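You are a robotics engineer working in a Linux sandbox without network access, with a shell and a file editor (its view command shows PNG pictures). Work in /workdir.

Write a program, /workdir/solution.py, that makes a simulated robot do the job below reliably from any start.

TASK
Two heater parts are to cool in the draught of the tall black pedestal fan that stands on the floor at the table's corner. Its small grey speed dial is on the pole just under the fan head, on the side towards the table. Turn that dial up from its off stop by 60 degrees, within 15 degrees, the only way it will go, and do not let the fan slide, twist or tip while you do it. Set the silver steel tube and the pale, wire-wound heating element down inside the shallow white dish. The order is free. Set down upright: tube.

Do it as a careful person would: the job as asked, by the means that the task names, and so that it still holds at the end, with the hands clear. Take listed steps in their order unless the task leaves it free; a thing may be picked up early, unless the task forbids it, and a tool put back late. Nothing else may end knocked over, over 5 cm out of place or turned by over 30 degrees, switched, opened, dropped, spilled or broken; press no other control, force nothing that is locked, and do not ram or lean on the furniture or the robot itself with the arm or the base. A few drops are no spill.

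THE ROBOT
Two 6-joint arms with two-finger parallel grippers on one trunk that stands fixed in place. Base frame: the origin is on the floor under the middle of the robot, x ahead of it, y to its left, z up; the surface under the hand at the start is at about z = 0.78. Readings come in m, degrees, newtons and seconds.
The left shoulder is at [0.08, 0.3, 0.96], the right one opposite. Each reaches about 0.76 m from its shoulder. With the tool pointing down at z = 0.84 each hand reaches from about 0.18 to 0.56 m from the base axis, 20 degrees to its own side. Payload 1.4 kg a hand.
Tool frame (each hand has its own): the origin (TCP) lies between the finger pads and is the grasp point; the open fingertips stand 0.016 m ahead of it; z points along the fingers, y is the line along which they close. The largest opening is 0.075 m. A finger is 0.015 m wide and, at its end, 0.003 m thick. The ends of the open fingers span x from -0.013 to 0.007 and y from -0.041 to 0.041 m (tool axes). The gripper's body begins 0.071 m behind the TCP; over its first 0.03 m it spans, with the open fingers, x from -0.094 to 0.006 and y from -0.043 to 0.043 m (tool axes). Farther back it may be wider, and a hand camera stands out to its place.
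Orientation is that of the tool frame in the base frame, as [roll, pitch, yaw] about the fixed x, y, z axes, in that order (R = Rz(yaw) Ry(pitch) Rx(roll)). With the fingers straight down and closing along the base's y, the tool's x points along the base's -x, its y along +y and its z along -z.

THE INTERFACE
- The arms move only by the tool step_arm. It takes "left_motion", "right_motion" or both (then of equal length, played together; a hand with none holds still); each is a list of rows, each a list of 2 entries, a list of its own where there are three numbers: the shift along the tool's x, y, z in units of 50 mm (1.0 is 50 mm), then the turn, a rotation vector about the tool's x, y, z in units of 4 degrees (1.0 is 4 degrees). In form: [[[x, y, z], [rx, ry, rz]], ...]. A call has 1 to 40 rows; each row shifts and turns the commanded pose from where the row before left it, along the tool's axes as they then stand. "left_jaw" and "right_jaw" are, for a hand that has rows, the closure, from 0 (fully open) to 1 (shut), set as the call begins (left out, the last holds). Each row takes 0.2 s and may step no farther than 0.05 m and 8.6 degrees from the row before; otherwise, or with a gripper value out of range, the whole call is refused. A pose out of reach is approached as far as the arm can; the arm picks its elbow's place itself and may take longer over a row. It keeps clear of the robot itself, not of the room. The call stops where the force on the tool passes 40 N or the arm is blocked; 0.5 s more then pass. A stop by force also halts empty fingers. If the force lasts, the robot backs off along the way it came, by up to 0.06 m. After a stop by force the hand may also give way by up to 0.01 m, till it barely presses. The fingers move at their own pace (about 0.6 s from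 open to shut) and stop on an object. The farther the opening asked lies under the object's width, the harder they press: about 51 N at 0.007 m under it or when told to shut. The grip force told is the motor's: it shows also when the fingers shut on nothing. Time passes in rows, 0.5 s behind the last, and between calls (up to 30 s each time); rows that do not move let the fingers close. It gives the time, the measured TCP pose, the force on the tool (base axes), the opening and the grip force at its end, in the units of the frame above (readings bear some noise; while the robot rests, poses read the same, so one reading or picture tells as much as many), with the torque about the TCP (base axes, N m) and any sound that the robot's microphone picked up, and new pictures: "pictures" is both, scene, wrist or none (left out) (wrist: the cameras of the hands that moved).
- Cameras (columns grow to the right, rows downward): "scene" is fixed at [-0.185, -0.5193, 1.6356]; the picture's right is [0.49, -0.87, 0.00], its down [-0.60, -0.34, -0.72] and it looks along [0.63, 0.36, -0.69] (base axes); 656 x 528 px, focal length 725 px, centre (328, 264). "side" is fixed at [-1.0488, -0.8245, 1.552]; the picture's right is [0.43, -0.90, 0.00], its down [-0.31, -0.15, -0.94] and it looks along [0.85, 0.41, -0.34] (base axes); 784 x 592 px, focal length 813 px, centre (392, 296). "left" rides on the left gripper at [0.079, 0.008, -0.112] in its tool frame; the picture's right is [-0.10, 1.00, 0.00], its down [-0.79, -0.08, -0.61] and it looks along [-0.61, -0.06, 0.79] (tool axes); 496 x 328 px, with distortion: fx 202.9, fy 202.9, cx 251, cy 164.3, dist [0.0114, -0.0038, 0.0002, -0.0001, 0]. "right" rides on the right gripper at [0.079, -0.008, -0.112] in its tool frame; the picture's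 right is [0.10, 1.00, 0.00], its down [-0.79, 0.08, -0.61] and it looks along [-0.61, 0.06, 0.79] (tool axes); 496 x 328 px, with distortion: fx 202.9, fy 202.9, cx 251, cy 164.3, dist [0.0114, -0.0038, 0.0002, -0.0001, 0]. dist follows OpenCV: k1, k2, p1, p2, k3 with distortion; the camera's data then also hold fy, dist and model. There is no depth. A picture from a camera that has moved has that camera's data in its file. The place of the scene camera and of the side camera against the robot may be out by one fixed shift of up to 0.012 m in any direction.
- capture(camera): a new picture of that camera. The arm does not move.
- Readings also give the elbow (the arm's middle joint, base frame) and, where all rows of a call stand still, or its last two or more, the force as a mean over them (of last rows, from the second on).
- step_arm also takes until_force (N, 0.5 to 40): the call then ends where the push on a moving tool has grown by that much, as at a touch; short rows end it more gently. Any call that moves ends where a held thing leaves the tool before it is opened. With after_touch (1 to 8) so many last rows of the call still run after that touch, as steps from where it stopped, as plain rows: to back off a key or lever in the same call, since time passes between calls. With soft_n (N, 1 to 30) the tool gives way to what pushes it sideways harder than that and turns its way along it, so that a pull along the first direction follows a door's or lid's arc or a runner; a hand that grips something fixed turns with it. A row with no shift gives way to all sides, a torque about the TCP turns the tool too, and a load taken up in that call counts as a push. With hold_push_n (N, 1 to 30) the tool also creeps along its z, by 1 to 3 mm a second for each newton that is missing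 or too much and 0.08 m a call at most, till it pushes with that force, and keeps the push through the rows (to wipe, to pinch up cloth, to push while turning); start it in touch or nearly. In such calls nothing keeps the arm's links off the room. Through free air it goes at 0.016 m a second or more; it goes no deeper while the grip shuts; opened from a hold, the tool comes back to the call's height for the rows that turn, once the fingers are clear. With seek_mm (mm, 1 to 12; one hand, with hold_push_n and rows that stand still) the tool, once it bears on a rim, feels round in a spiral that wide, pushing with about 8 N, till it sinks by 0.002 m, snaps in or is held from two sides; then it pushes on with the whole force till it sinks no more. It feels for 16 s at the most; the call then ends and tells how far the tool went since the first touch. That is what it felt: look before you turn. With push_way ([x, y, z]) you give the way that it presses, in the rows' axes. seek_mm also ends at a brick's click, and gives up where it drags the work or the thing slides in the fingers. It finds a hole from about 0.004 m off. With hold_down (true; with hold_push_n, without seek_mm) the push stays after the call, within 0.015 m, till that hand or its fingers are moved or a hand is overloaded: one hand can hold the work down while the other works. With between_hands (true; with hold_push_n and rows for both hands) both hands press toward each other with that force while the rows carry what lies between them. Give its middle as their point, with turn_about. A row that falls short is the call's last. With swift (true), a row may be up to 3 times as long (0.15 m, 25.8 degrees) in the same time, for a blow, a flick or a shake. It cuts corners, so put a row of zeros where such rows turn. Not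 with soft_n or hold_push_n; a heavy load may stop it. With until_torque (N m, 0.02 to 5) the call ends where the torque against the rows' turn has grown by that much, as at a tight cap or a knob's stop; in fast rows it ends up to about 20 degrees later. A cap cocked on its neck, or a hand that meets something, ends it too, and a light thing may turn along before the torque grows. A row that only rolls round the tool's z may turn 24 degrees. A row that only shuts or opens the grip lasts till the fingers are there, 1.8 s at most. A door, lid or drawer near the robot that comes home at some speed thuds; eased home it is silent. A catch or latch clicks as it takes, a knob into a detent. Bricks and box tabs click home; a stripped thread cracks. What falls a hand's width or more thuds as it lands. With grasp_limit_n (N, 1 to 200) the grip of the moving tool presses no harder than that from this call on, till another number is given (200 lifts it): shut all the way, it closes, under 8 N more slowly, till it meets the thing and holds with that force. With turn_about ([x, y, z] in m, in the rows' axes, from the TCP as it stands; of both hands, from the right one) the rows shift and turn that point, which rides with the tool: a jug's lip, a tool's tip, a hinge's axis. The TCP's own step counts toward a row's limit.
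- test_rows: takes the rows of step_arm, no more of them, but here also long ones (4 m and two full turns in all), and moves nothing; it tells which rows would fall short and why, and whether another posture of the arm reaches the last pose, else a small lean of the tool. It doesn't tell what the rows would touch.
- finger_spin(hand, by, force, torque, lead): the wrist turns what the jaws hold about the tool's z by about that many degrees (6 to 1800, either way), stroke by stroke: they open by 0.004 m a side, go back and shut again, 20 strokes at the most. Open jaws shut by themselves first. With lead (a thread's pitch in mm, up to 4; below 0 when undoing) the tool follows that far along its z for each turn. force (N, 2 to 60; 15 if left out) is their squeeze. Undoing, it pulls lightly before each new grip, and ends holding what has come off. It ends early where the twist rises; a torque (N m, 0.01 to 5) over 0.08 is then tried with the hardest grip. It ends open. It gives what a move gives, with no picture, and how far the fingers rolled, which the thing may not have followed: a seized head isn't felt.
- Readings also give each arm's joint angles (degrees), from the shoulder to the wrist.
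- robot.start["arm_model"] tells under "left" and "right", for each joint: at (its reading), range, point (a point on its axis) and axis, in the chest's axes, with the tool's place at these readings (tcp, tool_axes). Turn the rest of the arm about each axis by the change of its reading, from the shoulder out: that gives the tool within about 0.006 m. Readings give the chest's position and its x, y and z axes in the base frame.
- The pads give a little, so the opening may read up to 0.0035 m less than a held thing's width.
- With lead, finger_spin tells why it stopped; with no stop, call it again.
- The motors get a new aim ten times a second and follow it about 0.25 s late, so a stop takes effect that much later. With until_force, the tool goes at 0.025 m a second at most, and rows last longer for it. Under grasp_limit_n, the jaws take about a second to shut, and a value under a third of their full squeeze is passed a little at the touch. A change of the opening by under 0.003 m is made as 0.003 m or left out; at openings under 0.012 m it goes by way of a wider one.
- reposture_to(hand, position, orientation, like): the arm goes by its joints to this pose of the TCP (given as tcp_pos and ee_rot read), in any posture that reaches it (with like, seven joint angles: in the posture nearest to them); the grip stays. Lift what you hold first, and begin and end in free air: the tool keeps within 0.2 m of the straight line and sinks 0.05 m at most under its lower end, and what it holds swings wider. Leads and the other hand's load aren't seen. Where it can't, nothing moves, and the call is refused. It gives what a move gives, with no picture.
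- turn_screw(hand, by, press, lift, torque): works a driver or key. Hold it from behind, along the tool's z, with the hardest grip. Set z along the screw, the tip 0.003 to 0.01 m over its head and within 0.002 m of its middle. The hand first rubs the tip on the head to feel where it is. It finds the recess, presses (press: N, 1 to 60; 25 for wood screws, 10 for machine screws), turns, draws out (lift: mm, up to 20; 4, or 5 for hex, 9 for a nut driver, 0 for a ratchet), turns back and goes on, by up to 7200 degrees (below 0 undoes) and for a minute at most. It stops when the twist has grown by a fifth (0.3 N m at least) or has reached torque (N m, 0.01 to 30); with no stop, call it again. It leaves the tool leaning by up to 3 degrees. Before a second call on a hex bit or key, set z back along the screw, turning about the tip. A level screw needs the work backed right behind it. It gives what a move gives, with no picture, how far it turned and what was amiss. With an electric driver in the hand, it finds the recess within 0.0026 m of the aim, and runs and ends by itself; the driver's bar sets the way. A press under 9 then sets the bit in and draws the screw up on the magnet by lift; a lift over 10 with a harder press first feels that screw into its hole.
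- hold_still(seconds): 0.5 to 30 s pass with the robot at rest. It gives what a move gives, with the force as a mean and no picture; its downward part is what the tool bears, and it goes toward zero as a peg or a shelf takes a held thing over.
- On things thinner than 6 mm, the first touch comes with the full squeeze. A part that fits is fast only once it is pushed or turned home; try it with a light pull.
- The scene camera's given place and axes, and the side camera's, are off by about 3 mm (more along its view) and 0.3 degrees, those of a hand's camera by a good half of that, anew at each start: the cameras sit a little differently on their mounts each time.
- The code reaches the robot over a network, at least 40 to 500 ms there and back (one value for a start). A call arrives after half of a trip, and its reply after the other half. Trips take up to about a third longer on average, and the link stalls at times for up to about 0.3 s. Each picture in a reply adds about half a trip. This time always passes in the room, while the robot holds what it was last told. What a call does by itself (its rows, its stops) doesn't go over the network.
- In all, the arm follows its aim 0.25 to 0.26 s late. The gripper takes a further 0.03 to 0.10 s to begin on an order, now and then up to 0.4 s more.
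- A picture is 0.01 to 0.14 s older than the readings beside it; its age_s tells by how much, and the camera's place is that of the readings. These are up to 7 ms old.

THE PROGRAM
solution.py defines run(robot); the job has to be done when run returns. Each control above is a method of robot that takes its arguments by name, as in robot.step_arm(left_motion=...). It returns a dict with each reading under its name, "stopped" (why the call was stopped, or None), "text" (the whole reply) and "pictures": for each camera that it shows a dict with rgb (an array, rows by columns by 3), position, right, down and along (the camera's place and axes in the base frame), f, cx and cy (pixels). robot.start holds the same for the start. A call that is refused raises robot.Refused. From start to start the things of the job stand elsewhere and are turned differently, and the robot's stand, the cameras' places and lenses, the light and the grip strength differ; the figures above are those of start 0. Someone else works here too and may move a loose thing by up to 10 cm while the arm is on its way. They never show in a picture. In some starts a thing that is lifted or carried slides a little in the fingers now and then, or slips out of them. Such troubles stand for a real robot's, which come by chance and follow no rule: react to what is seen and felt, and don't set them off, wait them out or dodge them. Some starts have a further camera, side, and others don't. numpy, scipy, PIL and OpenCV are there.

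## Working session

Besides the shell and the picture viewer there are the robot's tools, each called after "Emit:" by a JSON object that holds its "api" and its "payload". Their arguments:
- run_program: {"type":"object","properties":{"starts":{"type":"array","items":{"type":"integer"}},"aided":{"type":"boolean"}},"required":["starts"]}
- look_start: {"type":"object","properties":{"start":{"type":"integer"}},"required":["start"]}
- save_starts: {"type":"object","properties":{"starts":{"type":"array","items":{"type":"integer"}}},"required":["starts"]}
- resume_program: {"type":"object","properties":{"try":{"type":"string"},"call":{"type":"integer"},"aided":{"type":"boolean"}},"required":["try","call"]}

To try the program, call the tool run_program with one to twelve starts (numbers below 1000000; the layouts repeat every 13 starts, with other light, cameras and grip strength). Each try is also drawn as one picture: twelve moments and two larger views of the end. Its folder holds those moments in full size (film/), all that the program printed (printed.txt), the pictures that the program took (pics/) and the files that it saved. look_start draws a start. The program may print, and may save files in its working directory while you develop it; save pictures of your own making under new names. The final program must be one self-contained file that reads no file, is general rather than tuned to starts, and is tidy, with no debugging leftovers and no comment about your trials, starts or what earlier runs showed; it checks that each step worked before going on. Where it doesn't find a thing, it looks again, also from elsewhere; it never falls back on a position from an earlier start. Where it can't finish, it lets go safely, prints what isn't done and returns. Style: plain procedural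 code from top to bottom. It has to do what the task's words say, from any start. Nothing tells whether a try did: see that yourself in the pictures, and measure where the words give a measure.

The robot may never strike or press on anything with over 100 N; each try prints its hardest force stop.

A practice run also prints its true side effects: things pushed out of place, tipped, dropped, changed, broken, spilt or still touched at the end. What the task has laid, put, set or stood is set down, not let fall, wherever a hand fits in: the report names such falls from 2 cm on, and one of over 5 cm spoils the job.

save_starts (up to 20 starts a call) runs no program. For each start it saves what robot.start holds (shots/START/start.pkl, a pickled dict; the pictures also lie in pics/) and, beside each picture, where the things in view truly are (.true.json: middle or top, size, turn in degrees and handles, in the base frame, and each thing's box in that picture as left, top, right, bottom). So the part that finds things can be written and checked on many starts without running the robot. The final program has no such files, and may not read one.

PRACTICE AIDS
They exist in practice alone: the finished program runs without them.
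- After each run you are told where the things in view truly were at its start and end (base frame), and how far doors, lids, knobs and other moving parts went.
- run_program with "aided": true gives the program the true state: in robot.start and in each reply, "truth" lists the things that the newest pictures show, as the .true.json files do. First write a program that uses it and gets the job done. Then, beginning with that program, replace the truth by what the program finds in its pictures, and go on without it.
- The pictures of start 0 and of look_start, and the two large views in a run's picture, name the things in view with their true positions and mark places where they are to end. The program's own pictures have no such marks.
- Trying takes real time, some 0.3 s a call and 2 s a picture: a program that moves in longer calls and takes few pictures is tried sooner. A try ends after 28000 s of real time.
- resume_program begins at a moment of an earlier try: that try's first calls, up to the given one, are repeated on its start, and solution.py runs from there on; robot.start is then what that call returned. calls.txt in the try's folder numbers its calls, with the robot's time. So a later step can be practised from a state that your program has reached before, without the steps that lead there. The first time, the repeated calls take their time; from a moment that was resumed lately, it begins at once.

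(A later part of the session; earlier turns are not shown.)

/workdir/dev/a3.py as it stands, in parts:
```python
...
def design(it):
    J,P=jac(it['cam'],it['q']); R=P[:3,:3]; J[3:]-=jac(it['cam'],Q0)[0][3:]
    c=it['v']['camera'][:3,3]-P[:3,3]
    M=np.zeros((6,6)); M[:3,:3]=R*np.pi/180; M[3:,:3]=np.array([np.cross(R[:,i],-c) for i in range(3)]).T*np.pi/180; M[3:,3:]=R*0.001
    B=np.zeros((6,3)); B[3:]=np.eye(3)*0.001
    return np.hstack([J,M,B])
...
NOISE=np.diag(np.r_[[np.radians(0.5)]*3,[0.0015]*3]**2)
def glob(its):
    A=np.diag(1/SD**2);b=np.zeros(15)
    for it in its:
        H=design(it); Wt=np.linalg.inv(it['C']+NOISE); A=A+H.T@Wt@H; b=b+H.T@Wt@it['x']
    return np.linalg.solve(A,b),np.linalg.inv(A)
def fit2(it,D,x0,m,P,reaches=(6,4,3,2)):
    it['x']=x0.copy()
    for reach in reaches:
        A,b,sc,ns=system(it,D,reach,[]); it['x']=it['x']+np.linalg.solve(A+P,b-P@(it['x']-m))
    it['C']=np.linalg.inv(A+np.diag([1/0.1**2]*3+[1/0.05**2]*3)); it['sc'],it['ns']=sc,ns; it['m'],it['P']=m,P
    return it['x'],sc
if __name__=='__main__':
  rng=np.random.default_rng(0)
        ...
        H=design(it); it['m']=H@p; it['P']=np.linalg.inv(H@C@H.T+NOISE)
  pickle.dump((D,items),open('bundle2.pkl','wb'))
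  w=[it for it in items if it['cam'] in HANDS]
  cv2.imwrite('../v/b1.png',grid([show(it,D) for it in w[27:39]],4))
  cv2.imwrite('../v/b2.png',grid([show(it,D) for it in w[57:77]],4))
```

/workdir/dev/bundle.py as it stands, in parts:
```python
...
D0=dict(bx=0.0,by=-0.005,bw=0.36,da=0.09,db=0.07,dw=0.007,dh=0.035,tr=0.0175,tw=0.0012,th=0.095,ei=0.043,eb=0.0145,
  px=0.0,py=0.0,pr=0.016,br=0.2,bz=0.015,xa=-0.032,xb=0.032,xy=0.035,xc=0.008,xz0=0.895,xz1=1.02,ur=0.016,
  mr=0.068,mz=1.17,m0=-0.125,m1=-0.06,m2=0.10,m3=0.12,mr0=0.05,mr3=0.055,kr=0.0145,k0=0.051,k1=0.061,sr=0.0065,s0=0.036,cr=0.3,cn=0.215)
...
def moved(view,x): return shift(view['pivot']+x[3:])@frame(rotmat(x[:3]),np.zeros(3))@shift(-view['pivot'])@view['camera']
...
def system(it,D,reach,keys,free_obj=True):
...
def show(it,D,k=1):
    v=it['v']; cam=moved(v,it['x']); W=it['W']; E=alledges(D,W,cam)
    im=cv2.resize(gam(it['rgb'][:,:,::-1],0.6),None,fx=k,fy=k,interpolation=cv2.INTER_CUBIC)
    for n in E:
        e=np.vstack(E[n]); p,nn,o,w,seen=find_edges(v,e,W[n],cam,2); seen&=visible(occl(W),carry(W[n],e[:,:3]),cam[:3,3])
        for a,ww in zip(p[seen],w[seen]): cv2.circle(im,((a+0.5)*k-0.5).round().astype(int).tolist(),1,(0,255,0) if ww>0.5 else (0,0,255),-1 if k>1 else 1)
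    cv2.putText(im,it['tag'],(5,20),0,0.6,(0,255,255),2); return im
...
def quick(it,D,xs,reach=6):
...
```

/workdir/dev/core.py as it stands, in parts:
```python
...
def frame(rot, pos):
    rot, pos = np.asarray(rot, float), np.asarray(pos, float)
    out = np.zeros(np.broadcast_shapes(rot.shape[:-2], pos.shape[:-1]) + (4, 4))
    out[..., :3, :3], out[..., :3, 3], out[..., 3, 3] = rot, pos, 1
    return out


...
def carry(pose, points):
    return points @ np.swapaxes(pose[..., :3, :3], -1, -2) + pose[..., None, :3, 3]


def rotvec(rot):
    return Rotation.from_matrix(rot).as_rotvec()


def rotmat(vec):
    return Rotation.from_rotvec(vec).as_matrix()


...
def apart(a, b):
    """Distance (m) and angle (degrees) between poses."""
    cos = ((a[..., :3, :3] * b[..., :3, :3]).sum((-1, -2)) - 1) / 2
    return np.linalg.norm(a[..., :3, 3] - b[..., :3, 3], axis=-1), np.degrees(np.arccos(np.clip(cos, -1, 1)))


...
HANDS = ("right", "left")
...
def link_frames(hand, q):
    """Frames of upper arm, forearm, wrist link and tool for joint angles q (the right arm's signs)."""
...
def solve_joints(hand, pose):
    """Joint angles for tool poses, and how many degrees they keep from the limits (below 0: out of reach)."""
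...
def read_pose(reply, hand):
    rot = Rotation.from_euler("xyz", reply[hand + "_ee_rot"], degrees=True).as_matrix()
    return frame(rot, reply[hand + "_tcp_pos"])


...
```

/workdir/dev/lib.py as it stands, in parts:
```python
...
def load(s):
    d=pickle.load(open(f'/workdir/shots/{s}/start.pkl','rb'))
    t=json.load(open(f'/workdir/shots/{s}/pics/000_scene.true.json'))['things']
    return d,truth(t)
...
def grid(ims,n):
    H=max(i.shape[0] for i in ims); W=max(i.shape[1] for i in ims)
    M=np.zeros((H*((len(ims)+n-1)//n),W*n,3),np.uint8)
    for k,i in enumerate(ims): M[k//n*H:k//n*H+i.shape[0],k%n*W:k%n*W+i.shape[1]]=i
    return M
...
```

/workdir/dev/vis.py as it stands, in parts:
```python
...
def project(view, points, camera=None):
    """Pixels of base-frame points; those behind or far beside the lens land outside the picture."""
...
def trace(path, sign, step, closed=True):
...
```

View /workdir/v/b1.png

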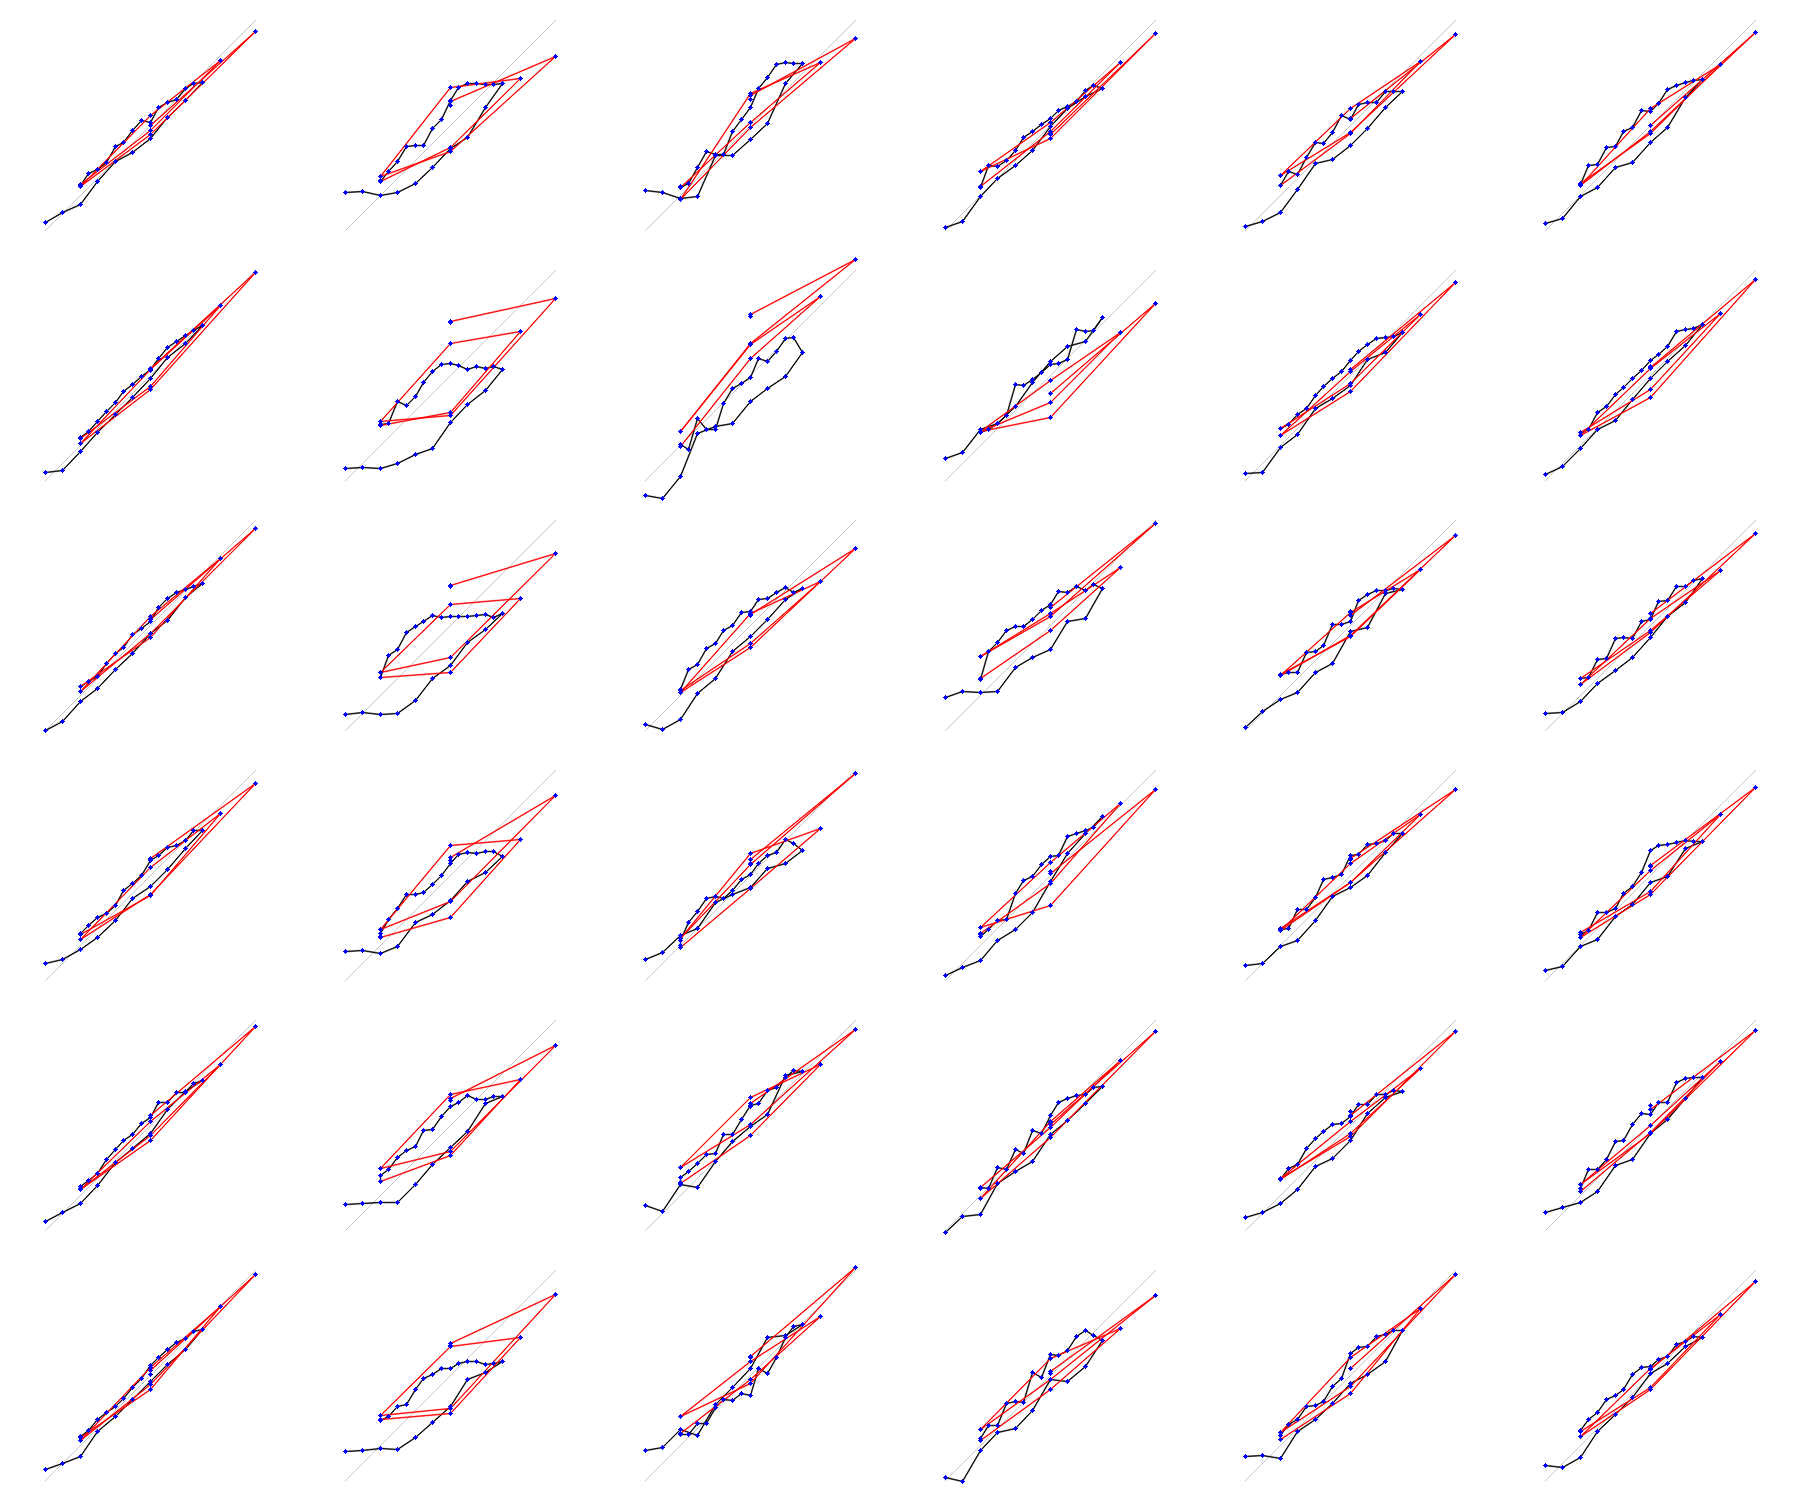

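```bash
cd /workdir/dev; cat > a7.py <<'E'
from core import *
import pickle,sys
np.set_printoptions(precision=2,suppress=True,linewidth=220)
def jac(h,q):
    P=link_frames(h,q)[3]; J=np.zeros((6,6))
    for i in range(6):
        Q=link_frames(h,q+np.eye(6)[i]*0.01)[3]; J[:3,i]=rotvec(Q[:3,:3]@P[:3,:3].T)/np.radians(0.01); J[3:,i]=(Q[:3,3]-P[:3,3])/np.radians(0.01)
    return J
L=pickle.load(open(f'../runs/005_start0/log.pkl','rb'))
cmd={h:read_pose(L[0][2],h) for h in HANDS}
for i,(n,k,r) in enumerate(L[1:],1):
    for h in HANDS:
        if h+'_motion' not in k: continue
        for a,b in k[h+'_motion']: cmd[h]=cmd[h]@frame(rotmat(np.radians(np.array(b)*4)),np.array(a)*0.05)
        P=read_pose(r,h); q=solve_joints(h,P)[0]; qc=solve_joints(h,cmd[h])[0]
        tau=jac(h,q).T@np.r_[r[h+'_ft_torque'],r[h+'_contact_force']]
        if 36<i<108: print(i,'err',q-qc,'tau',tau,'mm',((P[:3,3]-cmd[h][:3,3])*1000).round(1),'|%.1f| %.1f'%(1000*apart(P,cmd[h])[0],apart(P,cmd[h])[1]))
E
python a7.py; python - <<'E'
import pickle
L=pickle.load(open('/workdir/runs/005_start0/log.pkl','rb'))
import collections
c=collections.Counter()
for n,k,r in L:
    for l in r['text'].split('\n'): c[l.split(':')[0][:60]]+=1
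print(c)
E
```

```text
37 err [-0.05 -1.3   1.61 -0.15 -0.53 -0.33] tau [-0.43  1.2   2.9   2.34  0.09 -0.3 ] mm [-4.8 -0.   2.7] |5.5| 0.6
38 err [ 0.22 -0.33 -0.46  0.63  0.17  0.16] tau [ 0.26  1.98  3.58  2.74 -0.05 -0.17] mm [-0.2  2.1  5.2] |5.6| 0.2
39 err [-0.23  0.15 -1.04  0.29 -0.27 -0.13] tau [-0.14 -0.84 -0.88 -0.54  0.03  0.04] mm [ 3.  -1.4  4.9] |6.0| 0.6
40 err [-0.18  0.67 -0.91  0.45 -0.06 -0.09] tau [ 0.11 -0.63 -1.55 -1.28 -0.06  0.08] mm [ 1.5 -1.7 -2. ] |3.0| 0.2
41 err [-0.15  1.04 -0.18  0.11 -0.19 -0.05] tau [-0.48  1.71  2.38  1.61  0.08 -0.24] mm [ -0.7  -1.2 -10.1] |10.2| 1.0
42 err [-0.14  1.27 -0.47  0.11  0.03 -0.3 ] tau [-0.31  2.06  2.78  1.86  0.06 -0.25] mm [  0.2  -1.8 -10.5] |10.7| 1.0
43 err [-0.15  1.61 -0.89  0.28 -0.18 -0.2 ] tau [-0.25  1.26  1.11  0.56 -0.   -0.11] mm [  1.   -1.1 -11.5] |11.6| 1.0
44 err [-0.1   1.36 -0.76  0.39 -0.31 -0.1 ] tau [ 0.27  0.16 -1.52 -1.56 -0.13  0.11] mm [  0.2  -0.2 -10. ] |10.0| 1.0
45 err [ 0.    1.34 -0.9   0.32 -0.05 -0.13] tau [ 0.37 -0.2  -1.91 -1.81 -0.17  0.18] mm [ 1.   0.3 -8.7] |8.7| 0.8
46 err [-0.09  1.44 -1.05 -0.05 -0.35 -0.15] tau [-0.15 -0.28 -1.76 -1.62 -0.05  0.12] mm [ 2.8  0.5 -7.6] |8.1| 0.5
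47 err [-0.08  1.33 -0.85  0.14 -0.3  -0.05] tau [ 0.1  -0.91 -3.09 -2.68 -0.1   0.23] mm [ 1.6  0.3 -8.3] |8.4| 0.7
48 err [ 0.02  1.01 -0.18  0.02 -0.15  0.09] tau [ 0.19 -1.15 -3.19 -2.62 -0.12  0.37] mm [-0.5  0.6 -9.2] |9.3| 0.9
49 err [0.14 0.82 0.04 0.24 0.08 0.31] tau [ 0.28  0.55  0.3   0.09 -0.11  0.02] mm [-2.   1.1 -9.2] |9.5| 1.1
50 err [ 0.21  0.5  -0.09  0.54  0.3   0.48] tau [ 0.86  1.56  2.47  1.77 -0.22 -0.1 ] mm [-2.1  1.3 -5.8] |6.3| 0.9
51 err [ 0.29  0.34 -0.11 -0.05  0.36  0.3 ] tau [ 0.51 -0.69 -1.18 -0.87 -0.12  0.18] mm [-0.   2.3 -2.6] |3.4| 0.2
52 err [ 0.22 -0.02  0.21  0.08  0.42  0.34] tau [ 0.08  1.5   2.69  2.01  0.01 -0.14] mm [-1.2  1.2 -1.3] |2.1| 0.4
53 err [ 0.17 -0.34 -0.08  0.3   0.41  0.41] tau [ 0.01  0.89  2.38  1.96  0.04 -0.17] mm [-0.5  0.8  3.4] |3.5| 0.4
54 err [ 0.21 -0.55  0.02  0.33  0.35  0.38] tau [ 0.41 -0.27 -0.53 -0.38 -0.1   0.14] mm [-0.8  1.3  4.9] |5.2| 0.4
55 err [ 0.23 -0.59  0.1   0.37  0.4   0.41] tau [-0.46  0.91  2.02  1.61  0.19 -0.14] mm [-1.2  1.4  4.6] |5.0| 0.4
56 err [ 0.27 -0.54 -0.06  0.44  0.42  0.4 ] tau [ 0.61  0.75  2.2   1.85 -0.09 -0.07] mm [-1.   1.8  5.1] |5.5| 0.4
57 err [ 0.21 -0.39 -0.57  0.72  0.42  0.45] tau [-0.06  1.02  2.44  1.99  0.04 -0.16] mm [0.  1.3 6.3] |6.4| 0.5
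58 err [ 0.2  -0.38 -0.3   0.11  0.3   0.35] tau [ 0.82 -1.12 -1.55 -1.07 -0.18  0.21] mm [1.  1.7 6. ] |6.3| 0.7
59 err [ 0.18 -0.74  0.26  0.12  0.36  0.42] tau [ 0.17  0.26  1.37  1.23 -0.03 -0.06] mm [-0.8  1.2  5.8] |6.0| 0.6
60 err [ 0.15 -0.37 -0.39  0.18  0.33  0.19] tau [ 0.09 -0.02  1.09  1.07  0.02 -0.04] mm [1.2 1.  6.2] |6.4| 0.7
61 err [ 0.21 -0.58  0.01  0.35  0.48  0.37] tau [-0.28  0.96  1.94  1.51  0.11 -0.08] mm [-0.7  1.   5.2] |5.4| 0.5
62 err [ 0.2  -0.55 -0.05  0.39  0.47  0.36] tau [ 0.29  0.42  1.58  1.38 -0.02 -0.05] mm [-0.6  0.9  5.3] |5.4| 0.5
63 err [ 0.2  -0.55 -0.05  0.39  0.47  0.36] tau [ 0.19  0.38  1.44  1.26 -0.01 -0.05] mm [-0.6  0.9  5.3] |5.4| 0.5
64 err [-0.34  1.07  0.48 -0.79 -0.25 -0.4 ] tau [-0.12  1.44  1.51  0.88  0.01 -0.17] mm [  0.   -3.2 -12.6] |13.0| 0.8
65 err [-0.03  0.76  0.25 -0.8  -0.27 -0.24] tau [ 0.07 -1.05 -2.   -1.51 -0.06  0.12] mm [ 0.9  0.6 -7.7] |7.7| 0.4
66 err [ 0.15 -0.91  0.87 -0.16  0.11  0.17] tau [-0.05 -0.04  1.42  1.41  0.07 -0.1 ] mm [-2.2  1.1  3.9] |4.6| 0.2
67 err [ 0.04 -0.68  0.38  0.4   0.26  0.28] tau [ 0.13 -0.69 -0.63 -0.3  -0.02  0.05] mm [-2.  -0.4  3.6] |4.2| 0.3
68 err [-0.43  1.14  0.91 -1.2  -0.48 -0.63] tau [-0.31  0.02 -2.38 -2.29  0.02  0.11] mm [ -0.4  -3.7 -15.3] |15.8| 1.0
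69 err [-0.08  0.81  0.29 -0.96 -0.36 -0.28] tau [ 0.18 -0.72 -3.05 -2.62 -0.17  0.24] mm [ 1.3  0.4 -8. ] |8.1| 0.4
70 err [ 0.19 -1.52  1.72 -0.52  0.17  0.21] tau [ 0.07  1.35  3.09  2.47  0.02 -0.21] mm [-3.8  1.1  5.3] |6.6| 0.4
72 err [-0.2  -0.63 -0.37  0.14  0.23  0.3 ] tau [-0.02  0.24 -0.54  0.11  0.1   0.14] mm [ 2.  -2.7  9.4] |10.0| 0.9
73 err [-0.   -0.46  0.15  0.92  0.08  0.48] tau [ 0.79 -2.17  0.05 -0.65 -0.34 -0.09] mm [-0.3 -0.4 -0.1] |0.5| 0.9
74 err [-0.26  0.01 -0.5   0.59  0.03  0.01] tau [ 0.13 -0.22  0.06 -0.1  -0.07 -0.03] mm [ 2.  -2.8  1.3] |3.7| 0.3
75 err [-0.19  0.55 -0.71  0.08 -0.12 -0.2 ] tau [-0.44  1.28 -0.11  0.47  0.19  0.05] mm [ 2.2 -1.5 -1. ] |2.9| 0.2
76 err [-0.3   1.04 -0.47 -0.4  -0.44 -0.17] tau [-0.48  1.44  0.21  0.47  0.16  0.02] mm [ 1.5 -2.  -6.6] |7.1| 0.2
77 err [-0.28  1.15 -0.53 -0.22 -0.35 -0.3 ] tau [-0.33 -0.46 -0.19 -0.16  0.01 -0.09] mm [ 1.7 -2.  -8.1] |8.5| 0.4
78 err [-0.31  1.02 -0.27 -0.43 -0.6  -0.44] tau [-0.76  3.25  0.63  1.07  0.32  0.15] mm [ 0.9 -1.7 -7.6] |7.8| 0.5
79 err [-0.24  1.16 -0.34 -0.71 -0.19 -0.36] tau [-0.84  3.37  1.07  1.06  0.28  0.11] mm [ 1.4 -2.1 -7.5] |7.9| 0.3
80 err [-0.36  0.99 -0.34 -0.41 -0.57 -0.27] tau [-0.15  1.59  0.03  0.43  0.07  0.04] mm [ 1.4 -2.3 -6.9] |7.4| 0.3
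81 err [-0.23  1.13 -0.28 -0.81 -0.09 -0.36] tau [-0.18  2.13  0.31  0.59  0.12  0.05] mm [ 1.5 -2.1 -7. ] |7.5| 0.4
82 err [-0.31  1.17 -0.45 -0.46 -0.48 -0.18] tau [-0.77  1.35 -0.18  0.34  0.22  0.02] mm [ 1.7 -1.8 -7.9] |8.3| 0.3
83 err [-0.14  1.04 -0.34 -0.09 -0.21  0.03] tau [-0.32  0.59 -0.38  0.12  0.15 -0.01] mm [ 0.9 -0.8 -9. ] |9.1| 0.6
84 err [ 0.02  0.71  0.07 -0.02 -0.02  0.11] tau [-0.35  1.28  0.75  0.49  0.07  0.1 ] mm [-0.6  0.2 -8.7] |8.8| 0.8
85 err [0.19 0.48 0.17 0.36 0.24 0.36] tau [ 0.11  0.37  0.83  0.21 -0.06  0.04] mm [-1.3  1.2 -8.7] |8.8| 1.2
86 err [0.25 0.27 0.26 0.42 0.37 0.19] tau [ 0.53 -1.13  0.34 -0.24 -0.15 -0.06] mm [-1.6  1.5 -7.1] |7.4| 1.0
87 err [0.24 0.02 0.49 0.71 0.46 0.42] tau [ 0.19  0.09  0.48  0.09 -0.03  0.04] mm [-2.1  1.  -7.3] |7.7| 1.4
88 err [ 0.11 -0.25  0.39  0.6   0.11  0.15] tau [ 0.14 -0.57  0.11 -0.14 -0.03 -0.  ] mm [-1.6  0.6 -2.8] |3.3| 0.8
89 err [ 0.15 -0.48  0.6   0.66  0.25  0.36] tau [ 0.2  -0.44  0.41 -0.05 -0.09  0.01] mm [-2.1  0.5 -2.2] |3.1| 1.0
90 err [ 0.24 -0.76  0.49  0.66  0.5   0.13] tau [ 0.27 -0.91  0.39 -0.17 -0.14  0.04] mm [-1.7  1.   2. ] |2.8| 0.5
91 err [ 0.1  -0.85  0.6   0.71  0.17  0.4 ] tau [ 0.45 -2.21 -0.65 -0.64 -0.12 -0.02] mm [-1.8  0.3  1.9] |2.7| 0.7
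92 err [ 0.18 -0.95  0.48  0.96  0.25  0.61] tau [ 0.29 -0.38 -0.01 -0.08 -0.06  0.03] mm [-1.7  1.   2.7] |3.3| 0.9
93 err [ 0.15 -1.05  0.58  1.1   0.46  0.29] tau [-0.1  -0.83  0.36 -0.18 -0.03  0.01] mm [-1.6 -0.   2.7] |3.2| 0.8
94 err [ 0.04 -0.79  0.38  0.99  0.15  0.51] tau [ 0.49 -2.28 -0.74 -0.67 -0.21 -0.09] mm [-1.1 -0.3  1.6] |1.9| 0.9
95 err [ 0.13 -0.87  0.49  1.    0.38  0.24] tau [ 0.46 -0.45  0.51 -0.06 -0.16  0.06] mm [-1.4  0.1  1.9] |2.3| 0.8
96 err [ 0.24 -0.49  0.17  0.44  0.58  0.46] tau [ 0.68 -1.    0.09 -0.29 -0.19  0.02] mm [-0.6  1.   2.2] |2.5| 0.6
97 err [ 0.23 -0.49  0.13  0.47  0.58  0.46] tau [ 0.37 -1.44 -0.19 -0.43 -0.15 -0.03] mm [-0.5  1.   2.3] |2.5| 0.6
98 err [ 0.23 -0.49  0.13  0.47  0.58  0.46] tau [ 0.15 -1.4  -0.21 -0.44 -0.07 -0.05] mm [-0.5  1.   2.3] |2.5| 0.6
99 err [-0.37  1.35 -0.53 -0.16 -0.34 -0.16] tau [-0.53  2.77  0.42  0.88  0.21  0.18] mm [  1.9  -3.  -10.6] |11.2| 0.6
100 err [-0.1   1.25 -0.75 -0.35 -0.42 -0.44] tau [-1.09  1.48 -0.24  0.38  0.3   0.01] mm [ 1.9  0.6 -6.7] |7.0| 0.5
101 err [ 0.24 -0.57  0.33  0.34  0.36  0.19] tau [-0.19 -2.16 -0.73 -0.63  0.03  0.01] mm [-1.4  1.5  2.5] |3.2| 0.3
102 err [ 0.11 -0.64  0.09  1.1   0.57  0.3 ] tau [ 0.38 -1.23  0.2  -0.35 -0.16 -0.01] mm [-0.1 -0.4  1.9] |1.9| 0.8
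103 err [-0.25  0.94 -0.65  0.25 -0.31 -0.22] tau [-0.65  2.96  0.32  0.87  0.25  0.16] mm [ 1.9 -1.6 -6.7] |7.2| 0.5
104 err [-0.23  0.94 -0.81 -0.09 -0.45 -0.38] tau [ 0.24  2.08 -0.17  0.5   0.   -0.01] mm [ 2.6 -0.7 -3.8] |4.7| 0.4
105 err [ 0.17 -1.12  0.31  0.49  0.29  0.33] tau [ 1.25 -2.37 -0.97 -0.74 -0.36 -0.14] mm [-1.1  0.9  8.3] |8.4| 0.4
107 err [ 0.    0.72  0.42 -0.14  0.01 -0.1 ] tau [ 0.18  0.58  0.79  0.28 -0.07  0.  ] mm [-1.7 -0.1 -5.6] |5.9| 1.0
Counter({'t': 143, 'left_tcp_pos': 143, 'left_ee_rot': 143, 'left_contact_force': 143, 'left_ft_torque': 143, 'left_width': 143, 'left_finger_force': 143, 'left_joint angles': 143, 'left_elbow': 143, 'right_tcp_pos': 143, 'right_ee_rot': 143, 'right_contact_force': 143, 'right_ft_torque': 143, 'right_width': 143, 'right_finger_force': 143, 'right_joint angles': 143, 'right_elbow': 143, 'chest position': 143, 'chest axes': 143, "left joints allow a turn about the tool's z of": 103, "right joints allow a turn about the tool's z of": 35, 'left_mean force': 12, 'right_mean force': 12})
```

```bash
cd /workdir
cd dev; cat > bundle3.py <<'E'
import bundle
from bundle import *
from a3 import design, glob, NOISE
D,items=pickle.load(open('bundle2.pkl','rb'))
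old=bundle.models
def models(D,ref):
    M=old(D,ref); f0=M['fan']
    def fan(eye):
        E=f0(eye); L=[]
        for a in(0,60,120,180):
            y,z=-D['lr']*np.cos(np.radians(a)),DIAL_Z+D['lr']*np.sin(np.radians(a))
            L.append(trace([[D['ln'],y+u*D['la'],z+v*D['lb']] for u,v in((-1,-1),(1,-1),(1,1),(-1,1))],1,D['la']*0+0.003))
        L=np.vstack(L)
        if (eye[0]-D['ln'])/np.linalg.norm(eye-[0,0,DIAL_Z])<0.15 or np.linalg.norm(eye-[0,0,DIAL_Z])>0.4: L=L[:0]
        return E+[L]
    M['fan']=fan; return M
bundle.models=models
D.update(lr=0.024,ln=0.040,la=0.0095,lb=0.005)
if __name__=='__main__':
  its=[it for it in items if it['cam'] in HANDS and (int(it['tag'][3:-1])>=33 or it['sc']/it['ns']>0.75)]
  dial=[it for it in its if int(it['tag'][3:-1])>=33]
  keys='px py pr xa xb xy xc xz0 xz1 ur mr mz m0 m1 m2 m3 mr0 mr3 kr k0 k1 sr lr ln la lb'.split(); D0=dict(D)
  for rnd,reach in enumerate([5,5,4,4,3,3,2,2,2]):
    S=np.diag([1/0.004**2]*len(keys)); g=np.zeros(len(keys)); parts=[]
    for it in dial:
        A,b,sc,ns=system(it,D,reach,keys); it['sc'],it['ns']=sc,ns; P=it['P']; Ai=np.linalg.inv(A[:6,:6]+P); bi=b[:6]-P@(it['x']-it['m'])
        it['C']=np.linalg.inv(A[:6,:6]+np.diag([1/0.1**2]*3+[1/0.05**2]*3))
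        S+=A[6:,6:]-A[6:,:6]@Ai@A[:6,6:]; g+=b[6:]-A[6:,:6]@Ai@bi; parts.append((Ai,bi,A[:6,6:]))
    dd=np.linalg.solve(S,g)
    for k,a in zip(keys,dd): D[k]+=a
    for it,(Ai,bi,B) in zip(dial,parts): it['x']=it['x']+Ai@(bi-B@dd)
    for run,h in(('0','right'),('8','right'),('8','left')):
        al=[it for it in its if it['cam']==h and it['run']==run]; p,C=glob(al)
        for it in al: H=design(it); it['m']=H@p; it['P']=np.linalg.inv(H@C@H.T+NOISE)
        if rnd==8: print(run,h,p)
    print(rnd,np.mean([it['sc']/max(it['ns'],1) for it in dial]),flush=True)
  print({k:round(float(v),4) for k,v in D.items()})
  for it in dial: print(it['tag'],it['q'].round(),'%.2f'%(it['sc']/it['ns']),np.degrees(it['x'][:3]-it['m'][:3]),(it['x'][3:]-it['m'][3:])*1000)
  pickle.dump((D,items),open('bundle3.pkl','wb'))
  ims=[]
  for t in ['40:39r','40:41r','40:51r','48:39r','48:41r','48:43r','48:45r','48:49r','48:63l','48:67l','48:71l','48:73l']:
    it=[i for i in items if i['tag']==t][0]
    c=project(it['v'],carry(it['W']['fan'],np.array([[0.03,0,0.96]])),moved(it['v'],it['x']))[0]
    im=cv2.warpAffine(show(it,D,3),np.array([[1,0,250-3*c[0]],[0,1,250-3*c[1]]]),(500,500)); cv2.putText(im,t,(5,20),0,0.6,(0,255,255),2); ims.append(im)
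  cv2.imwrite('../v/b1.png',grid(ims,4))
E
time python bundle3.py
```

```text
0 0.5681541640289609
1 0.6099847169980954
2 0.6312303260392295
3 0.6428568934674889
4 0.6573459737282603
5 0.6627100910055683
6 0.6695147261956124
7 0.6696075197776427
0 right [-1.    0.1   0.58  1.27 -4.34  2.18 -0.18 -0.05 -0.05 -0.34  1.67 -0.6  -0.99  1.    0.47]
8 right [ 0.44  0.17 -0.18 -0.3   1.65 -2.2  -0.15  0.07 -0.05  0.7   0.97 -2.03  0.31  0.1  -1.19]
8 left [-0.68  0.03 -0.04  1.75 -1.34  1.61 -0.08  0.01 -0.   -0.41  0.09  0.02  0.58 -0.8  -0.43]
8 0.6716020949983492
{'bx': 0.0002, 'by': -0.0076, 'bw': 0.36, 'da': 0.0949, 'db': 0.0751, 'dw': 0.0092, 'dh': 0.0334, 'tr': 0.0177, 'tw': 0.0016, 'th': 0.0959, 'ei': 0.0417, 'eb': 0.0142, 'px': 0.0066, 'py': 0.0005, 'pr': 0.0167, 'br': 0.2003, 'bz': 0.0172, 'xa': -0.029, 'xb': 0.0295, 'xy': 0.0299, 'xc': 0.0079, 'xz0': 0.9007, 'xz1': 1.017, 'ur': 0.0166, 'mr': 0.0672, 'mz': 1.1711, 'm0': -0.1128, 'm1': -0.0708, 'm2': 0.0987, 'm3': 0.1155, 'mr0': 0.0548, 'mr3': 0.0527, 'kr': 0.0137, 'k0': 0.0513, 'k1': 0.0605, 'sr': 0.0063, 's0': 0.036, 'cr': 0.3, 'cn': 0.215, 'lr': 0.0256, 'ln': 0.0385, 'la': 0.0099, 'lb': 0.0054}
40:33r [ 42.  32.  87.   7.  -7. -57.] 0.54 [-0.04 -0.06  0.17] [-1.4  -1.21  0.24]
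40:35r [ 35.  37.  85.  -5. -17.  -3.] 0.60 [-0.17 -0.17  0.21] [-1.48 -0.05  0.16]
40:37r [ 33.  48. 103. -61. -25. -24.] 0.63 [-0.65  0.41 -0.1 ] [1.42 0.35 1.96]
40:39r [ 36.  53. 110. -70. -16. -75.] 0.43 [ 0.24 -0.58  0.04] [-0.24  0.27  1.14]
40:41r [ 45.  53. 104. -54.  14. -91.] 0.63 [-0.59  0.34 -0.47] [ 1.45 -0.24  0.91]
40:43r [ 50.  55. 102. -66.  19. -59.] 0.53 [-0.1  -0.56 -0.72] [ 1.87 -0.28 -4.22]
40:45r [ 39.  57. 103. -76.  29.  14.] 0.43 [0.87 0.18 0.37] [-1.83 -0.45  1.8 ]
40:47r [  50.   51.   81.   -1.   48. -108.] 0.50 [-0.77  0.34 -0.03] [ 1.24 -1.75 -1.55]
40:49r [ 52.  56.  55.  14.  50. -37.] 0.66 [-0.38 -0.61  0.1 ] [-0.38  2.13  2.19]
40:51r [ 51.  62.  35.  61.  44. -98.] 0.82 [-0.59  0.37  0.37] [-0.64  0.42 -4.76]
48:33r [ 42.  50.  57.  20.  -5. -59.] 0.77 [-0.49 -0.23  0.14] [-0.79 -0.27 -1.03]
48:35r [42. 53. 55.  7.  4. -7.] 0.64 [0.72 0.46 0.15] [-0.34  0.45 -0.38]
48:37r [ 35.  53.  82. -46. -19.  -8.] 0.50 [ 0.2  -0.64 -0.05] [-1.89  0.18  3.2 ]
48:39r [ 37.  61.  86. -56. -15. -77.] 0.74 [-0.23  0.03 -0.07] [ 1.54 -1.45 -0.57]
48:41r [  46.   66.   79.  -45.   18. -107.] 0.75 [-0.51 -0.05 -0.02] [ 1.19 -2.1  -0.52]
48:43r [ 44.  71.  76. -79.   6. -11.] 0.78 [-0.18  0.18 -0.25] [-1.13  0.22 -1.17]
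48:45r [ 32.  77.  61. -77. -30.  -6.] 0.77 [-0.09 -0.    0.32] [-0.62  2.18 -1.07]
48:47r [ 30.  95.  41. -74. -39. -23.] 0.79 [-0.35 -0.03  0.12] [-0.07  0.99 -0.33]
48:49r [ 34. 101.  32. -57. -11. -94.] 0.73 [ 0.22  0.1  -0.33] [ 2.15 -0.76 -1.48]
48:51r [  50.   71.   43.   15.   50. -110.] 0.71 [-0.55 -0.1  -0.16] [-0.31 -1.75 -1.52]
48:55l [-31.  33.  78.  37. -62. -95.] 0.72 [-0.18  0.15  0.4 ] [0.01 1.6  0.82]
48:57l [-31.  40.  85.  -1. -62. -81.] 0.76 [-0.12 -0.01 -0.02] [-0.16 -0.56  0.42]
48:59l [-29.  31.  95.  -4. -54. -98.] 0.75 [ 0.13  0.29 -0.13] [-0.71 -1.11 -0.36]
48:61l [-30.  39. 116. -43. -62. -96.] 0.71 [ 0.06 -0.    0.01] [ 0.67 -0.45  0.69]
48:63l [ -25.   26.  126.  -46.  -46. -105.] 0.75 [ 0.03  0.08 -0.47] [-0.67  0.75  0.07]
48:65l [-25.  30. 116. -47. -34. -68.] 0.60 [0.01 0.11 0.28] [-0.1  -0.2  -0.02]
48:67l [-32.  41. 110. -73. -64. -14.] 0.60 [-0.51 -0.05 -0.84] [0.43 0.46 0.49]
48:69l [-34.  55.  98. -72. -73. -51.] 0.79 [ 0.05  0.09 -0.06] [-0.49 -0.46 -0.26]
48:71l [-35.  53.  88. -74. -75. -11.] 0.74 [ 0.23 -0.06  0.26] [-0.36  0.16 -1.41]
48:73l [-36.  54.  73.  50. -77. 109.] 0.79 [0.25 0.06 0.16] [ 0.93  0.11 -0.14]
real	0m58.863s
user	0m54.037s
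sys	0m4.206s
```

View /workdir/v/b1.png

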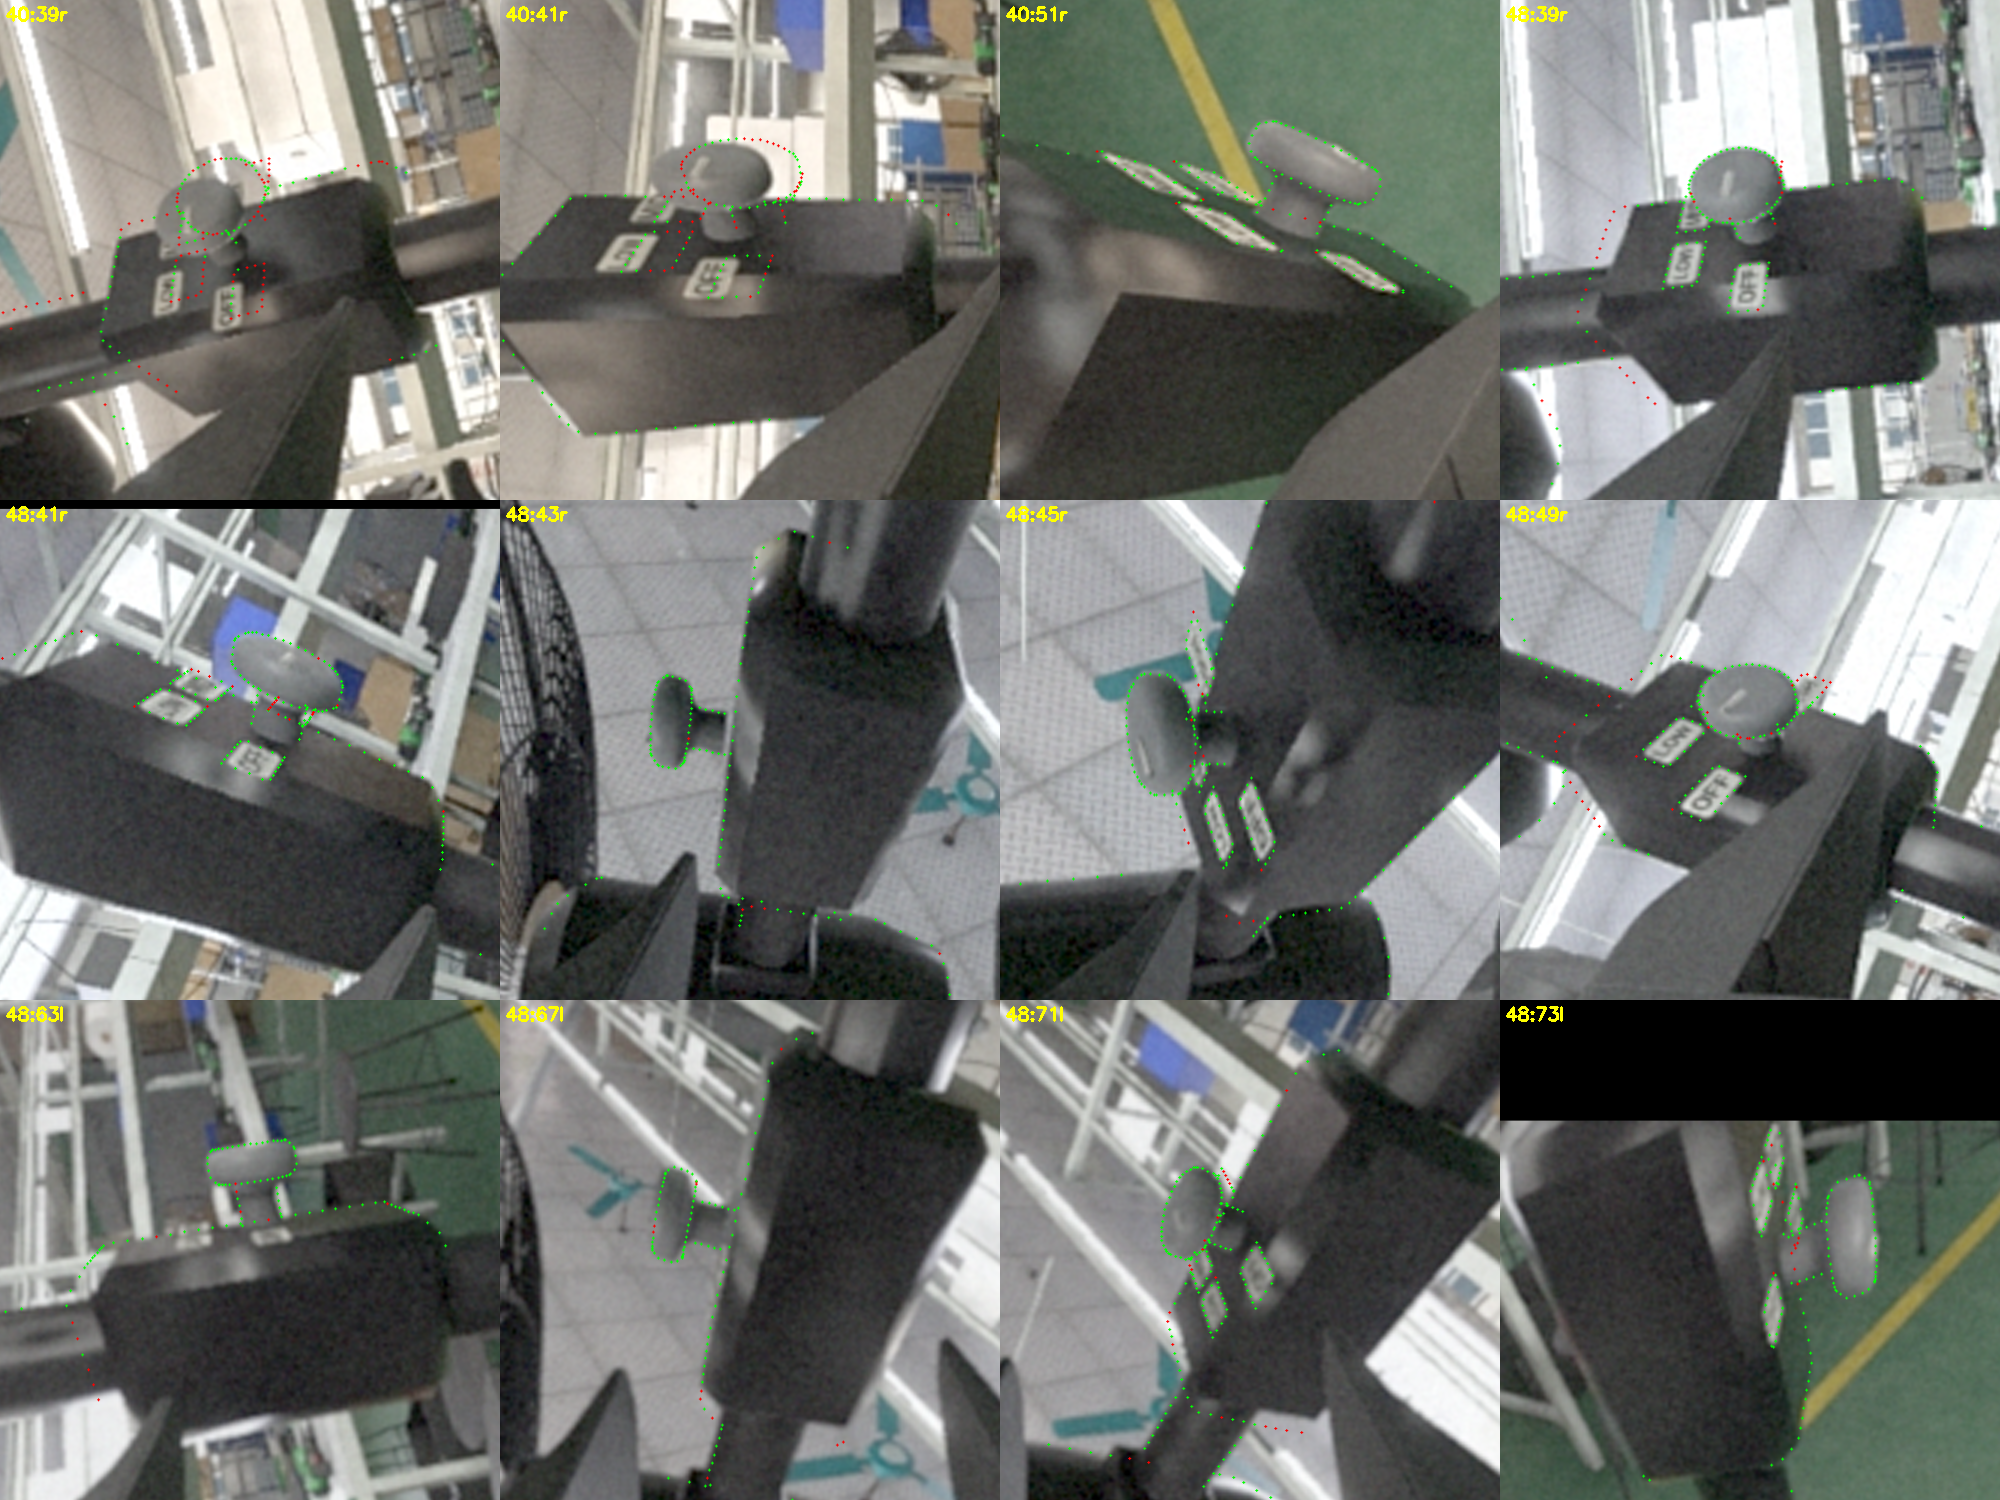

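```bash
cd /workdir/dev; cat > bundle4.py <<'E'
from bundle3 import *
from a3 import fit2
D,items=pickle.load(open('bundle3.pkl','rb')); D['xz1']=1.01; D['xz0']=0.90
rng=np.random.default_rng(0)
its=[it for it in items if it['cam'] in HANDS and (int(it['tag'][3:-1])>=33 or it['sc']/it['ns']>0.75)]
dial=[it for it in its if int(it['tag'][3:-1])>=33]
WIDE=np.diag(np.r_[[np.radians(0.8)]*3,[0.005]*3]**2)
for it in dial:
    m=it['m']; xs=quick(it,D,np.vstack([it['x'],rng.multivariate_normal(m,WIDE,120)]),4); P=np.linalg.inv(WIDE)
    x=max([fit2(it,D,x,m,P) for x in np.vstack([xs[:3],it['x']])],key=lambda t:t[1])[0]; fit2(it,D,x,m,P,(2,))
keys='px py pr xa xb xy xc xz0 xz1 ur mr mz m0 m1 m2 m3 mr0 mr3 kr k0 k1 sr lr ln la lb'.split()
for rnd,reach in enumerate([3,3,3,2,2,2]):
    S=np.diag([1/0.004**2]*len(keys)); g=np.zeros(len(keys)); parts=[]
    for it in dial:
        A,b,sc,ns=system(it,D,reach,keys); it['sc'],it['ns']=sc,ns; P=it['P']; Ai=np.linalg.inv(A[:6,:6]+P); bi=b[:6]-P@(it['x']-it['m'])
        it['C']=np.linalg.inv(A[:6,:6]+np.diag([1/0.1**2]*3+[1/0.05**2]*3))
        S+=A[6:,6:]-A[6:,:6]@Ai@A[:6,6:]; g+=b[6:]-A[6:,:6]@Ai@bi; parts.append((Ai,bi,A[:6,6:]))
    dd=np.linalg.solve(S,g)
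    for k,a in zip(keys,dd): D[k]+=a
    for it,(Ai,bi,B) in zip(dial,parts): it['x']=it['x']+Ai@(bi-B@dd)
    for run,h in(('0','right'),('8','right'),('8','left')):
        al=[it for it in its if it['cam']==h and it['run']==run]; p,C=glob(al)
        for it in al: H=design(it); it['m']=H@p
        if rnd==5: print(run,h,p)
    print(rnd,np.mean([it['sc']/max(it['ns'],1) for it in dial]),flush=True)
print({k:round(float(v),4) for k,v in D.items()})
for it in its: print(it['tag'],it['q'].round(),'%.2f'%(it['sc']/it['ns']),np.degrees(it['x'][:3]-it['m'][:3]),(it['x'][3:]-it['m'][3:])*1000,'tot',it['x'][3:]*1000)
pickle.dump((D,items),open('bundle4.pkl','wb'))
E
time python bundle4.py
```

```text
0 0.7575753434628194
1 0.7605507003932882
2 0.7617950048365127
3 0.763973603544626
4 0.7629145215739523
0 right [-0.99  0.44  0.65  1.18 -4.33  2.3  -0.22 -0.15 -0.07  0.36  2.24 -2.32 -0.41  0.42 -1.69]
8 right [ 0.38  0.08 -0.22 -0.17  1.61 -2.32 -0.15  0.04 -0.05  0.59  0.97 -2.58  0.45 -0.11 -1.37]
8 left [-0.73  0.04 -0.08  1.73 -1.32  1.61 -0.06 -0.03 -0.01  0.05  0.25 -0.15  0.54 -1.14 -0.64]
5 0.7627353894648856
{'bx': 0.0002, 'by': -0.0076, 'bw': 0.36, 'da': 0.0949, 'db': 0.0751, 'dw': 0.0092, 'dh': 0.0334, 'tr': 0.0177, 'tw': 0.0016, 'th': 0.0959, 'ei': 0.0417, 'eb': 0.0142, 'px': 0.0072, 'py': 0.0002, 'pr': 0.0168, 'br': 0.2003, 'bz': 0.0172, 'xa': -0.0294, 'xb': 0.0296, 'xy': 0.03, 'xc': 0.0082, 'xz0': 0.9004, 'xz1': 1.01, 'ur': 0.0167, 'mr': 0.0675, 'mz': 1.1723, 'm0': -0.1151, 'm1': -0.0713, 'm2': 0.0995, 'm3': 0.1145, 'mr0': 0.0548, 'mr3': 0.0523, 'kr': 0.0137, 'k0': 0.0513, 'k1': 0.0608, 'sr': 0.0064, 's0': 0.036, 'cr': 0.3, 'cn': 0.215, 'lr': 0.0256, 'ln': 0.0388, 'la': 0.0099, 'lb': 0.0054}
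20:0r [-0. 27. 93. 60.  0. -0.] 0.83 [-0.18 -0.43 -0.1 ] [ 1.06 -1.42  0.53] tot [0.59 1.85 1.32]Traceback (most recent call last):
  File "/workdir/dev/bundle4.py", line 27, in <module>
    for it in its: print(it['tag'],it['q'].round(),'%.2f'%(it['sc']/it['ns']),np.degrees(it['x'][:3]-it['m'][:3]),(it['x'][3:]-it['m'][3:])*1000,'tot',it['x'][3:]*1000)
                                                                                                     ~~^^^^^
KeyError: 'm'

real	1m18.043s
user	1m11.991s
sys	0m5.110s
```

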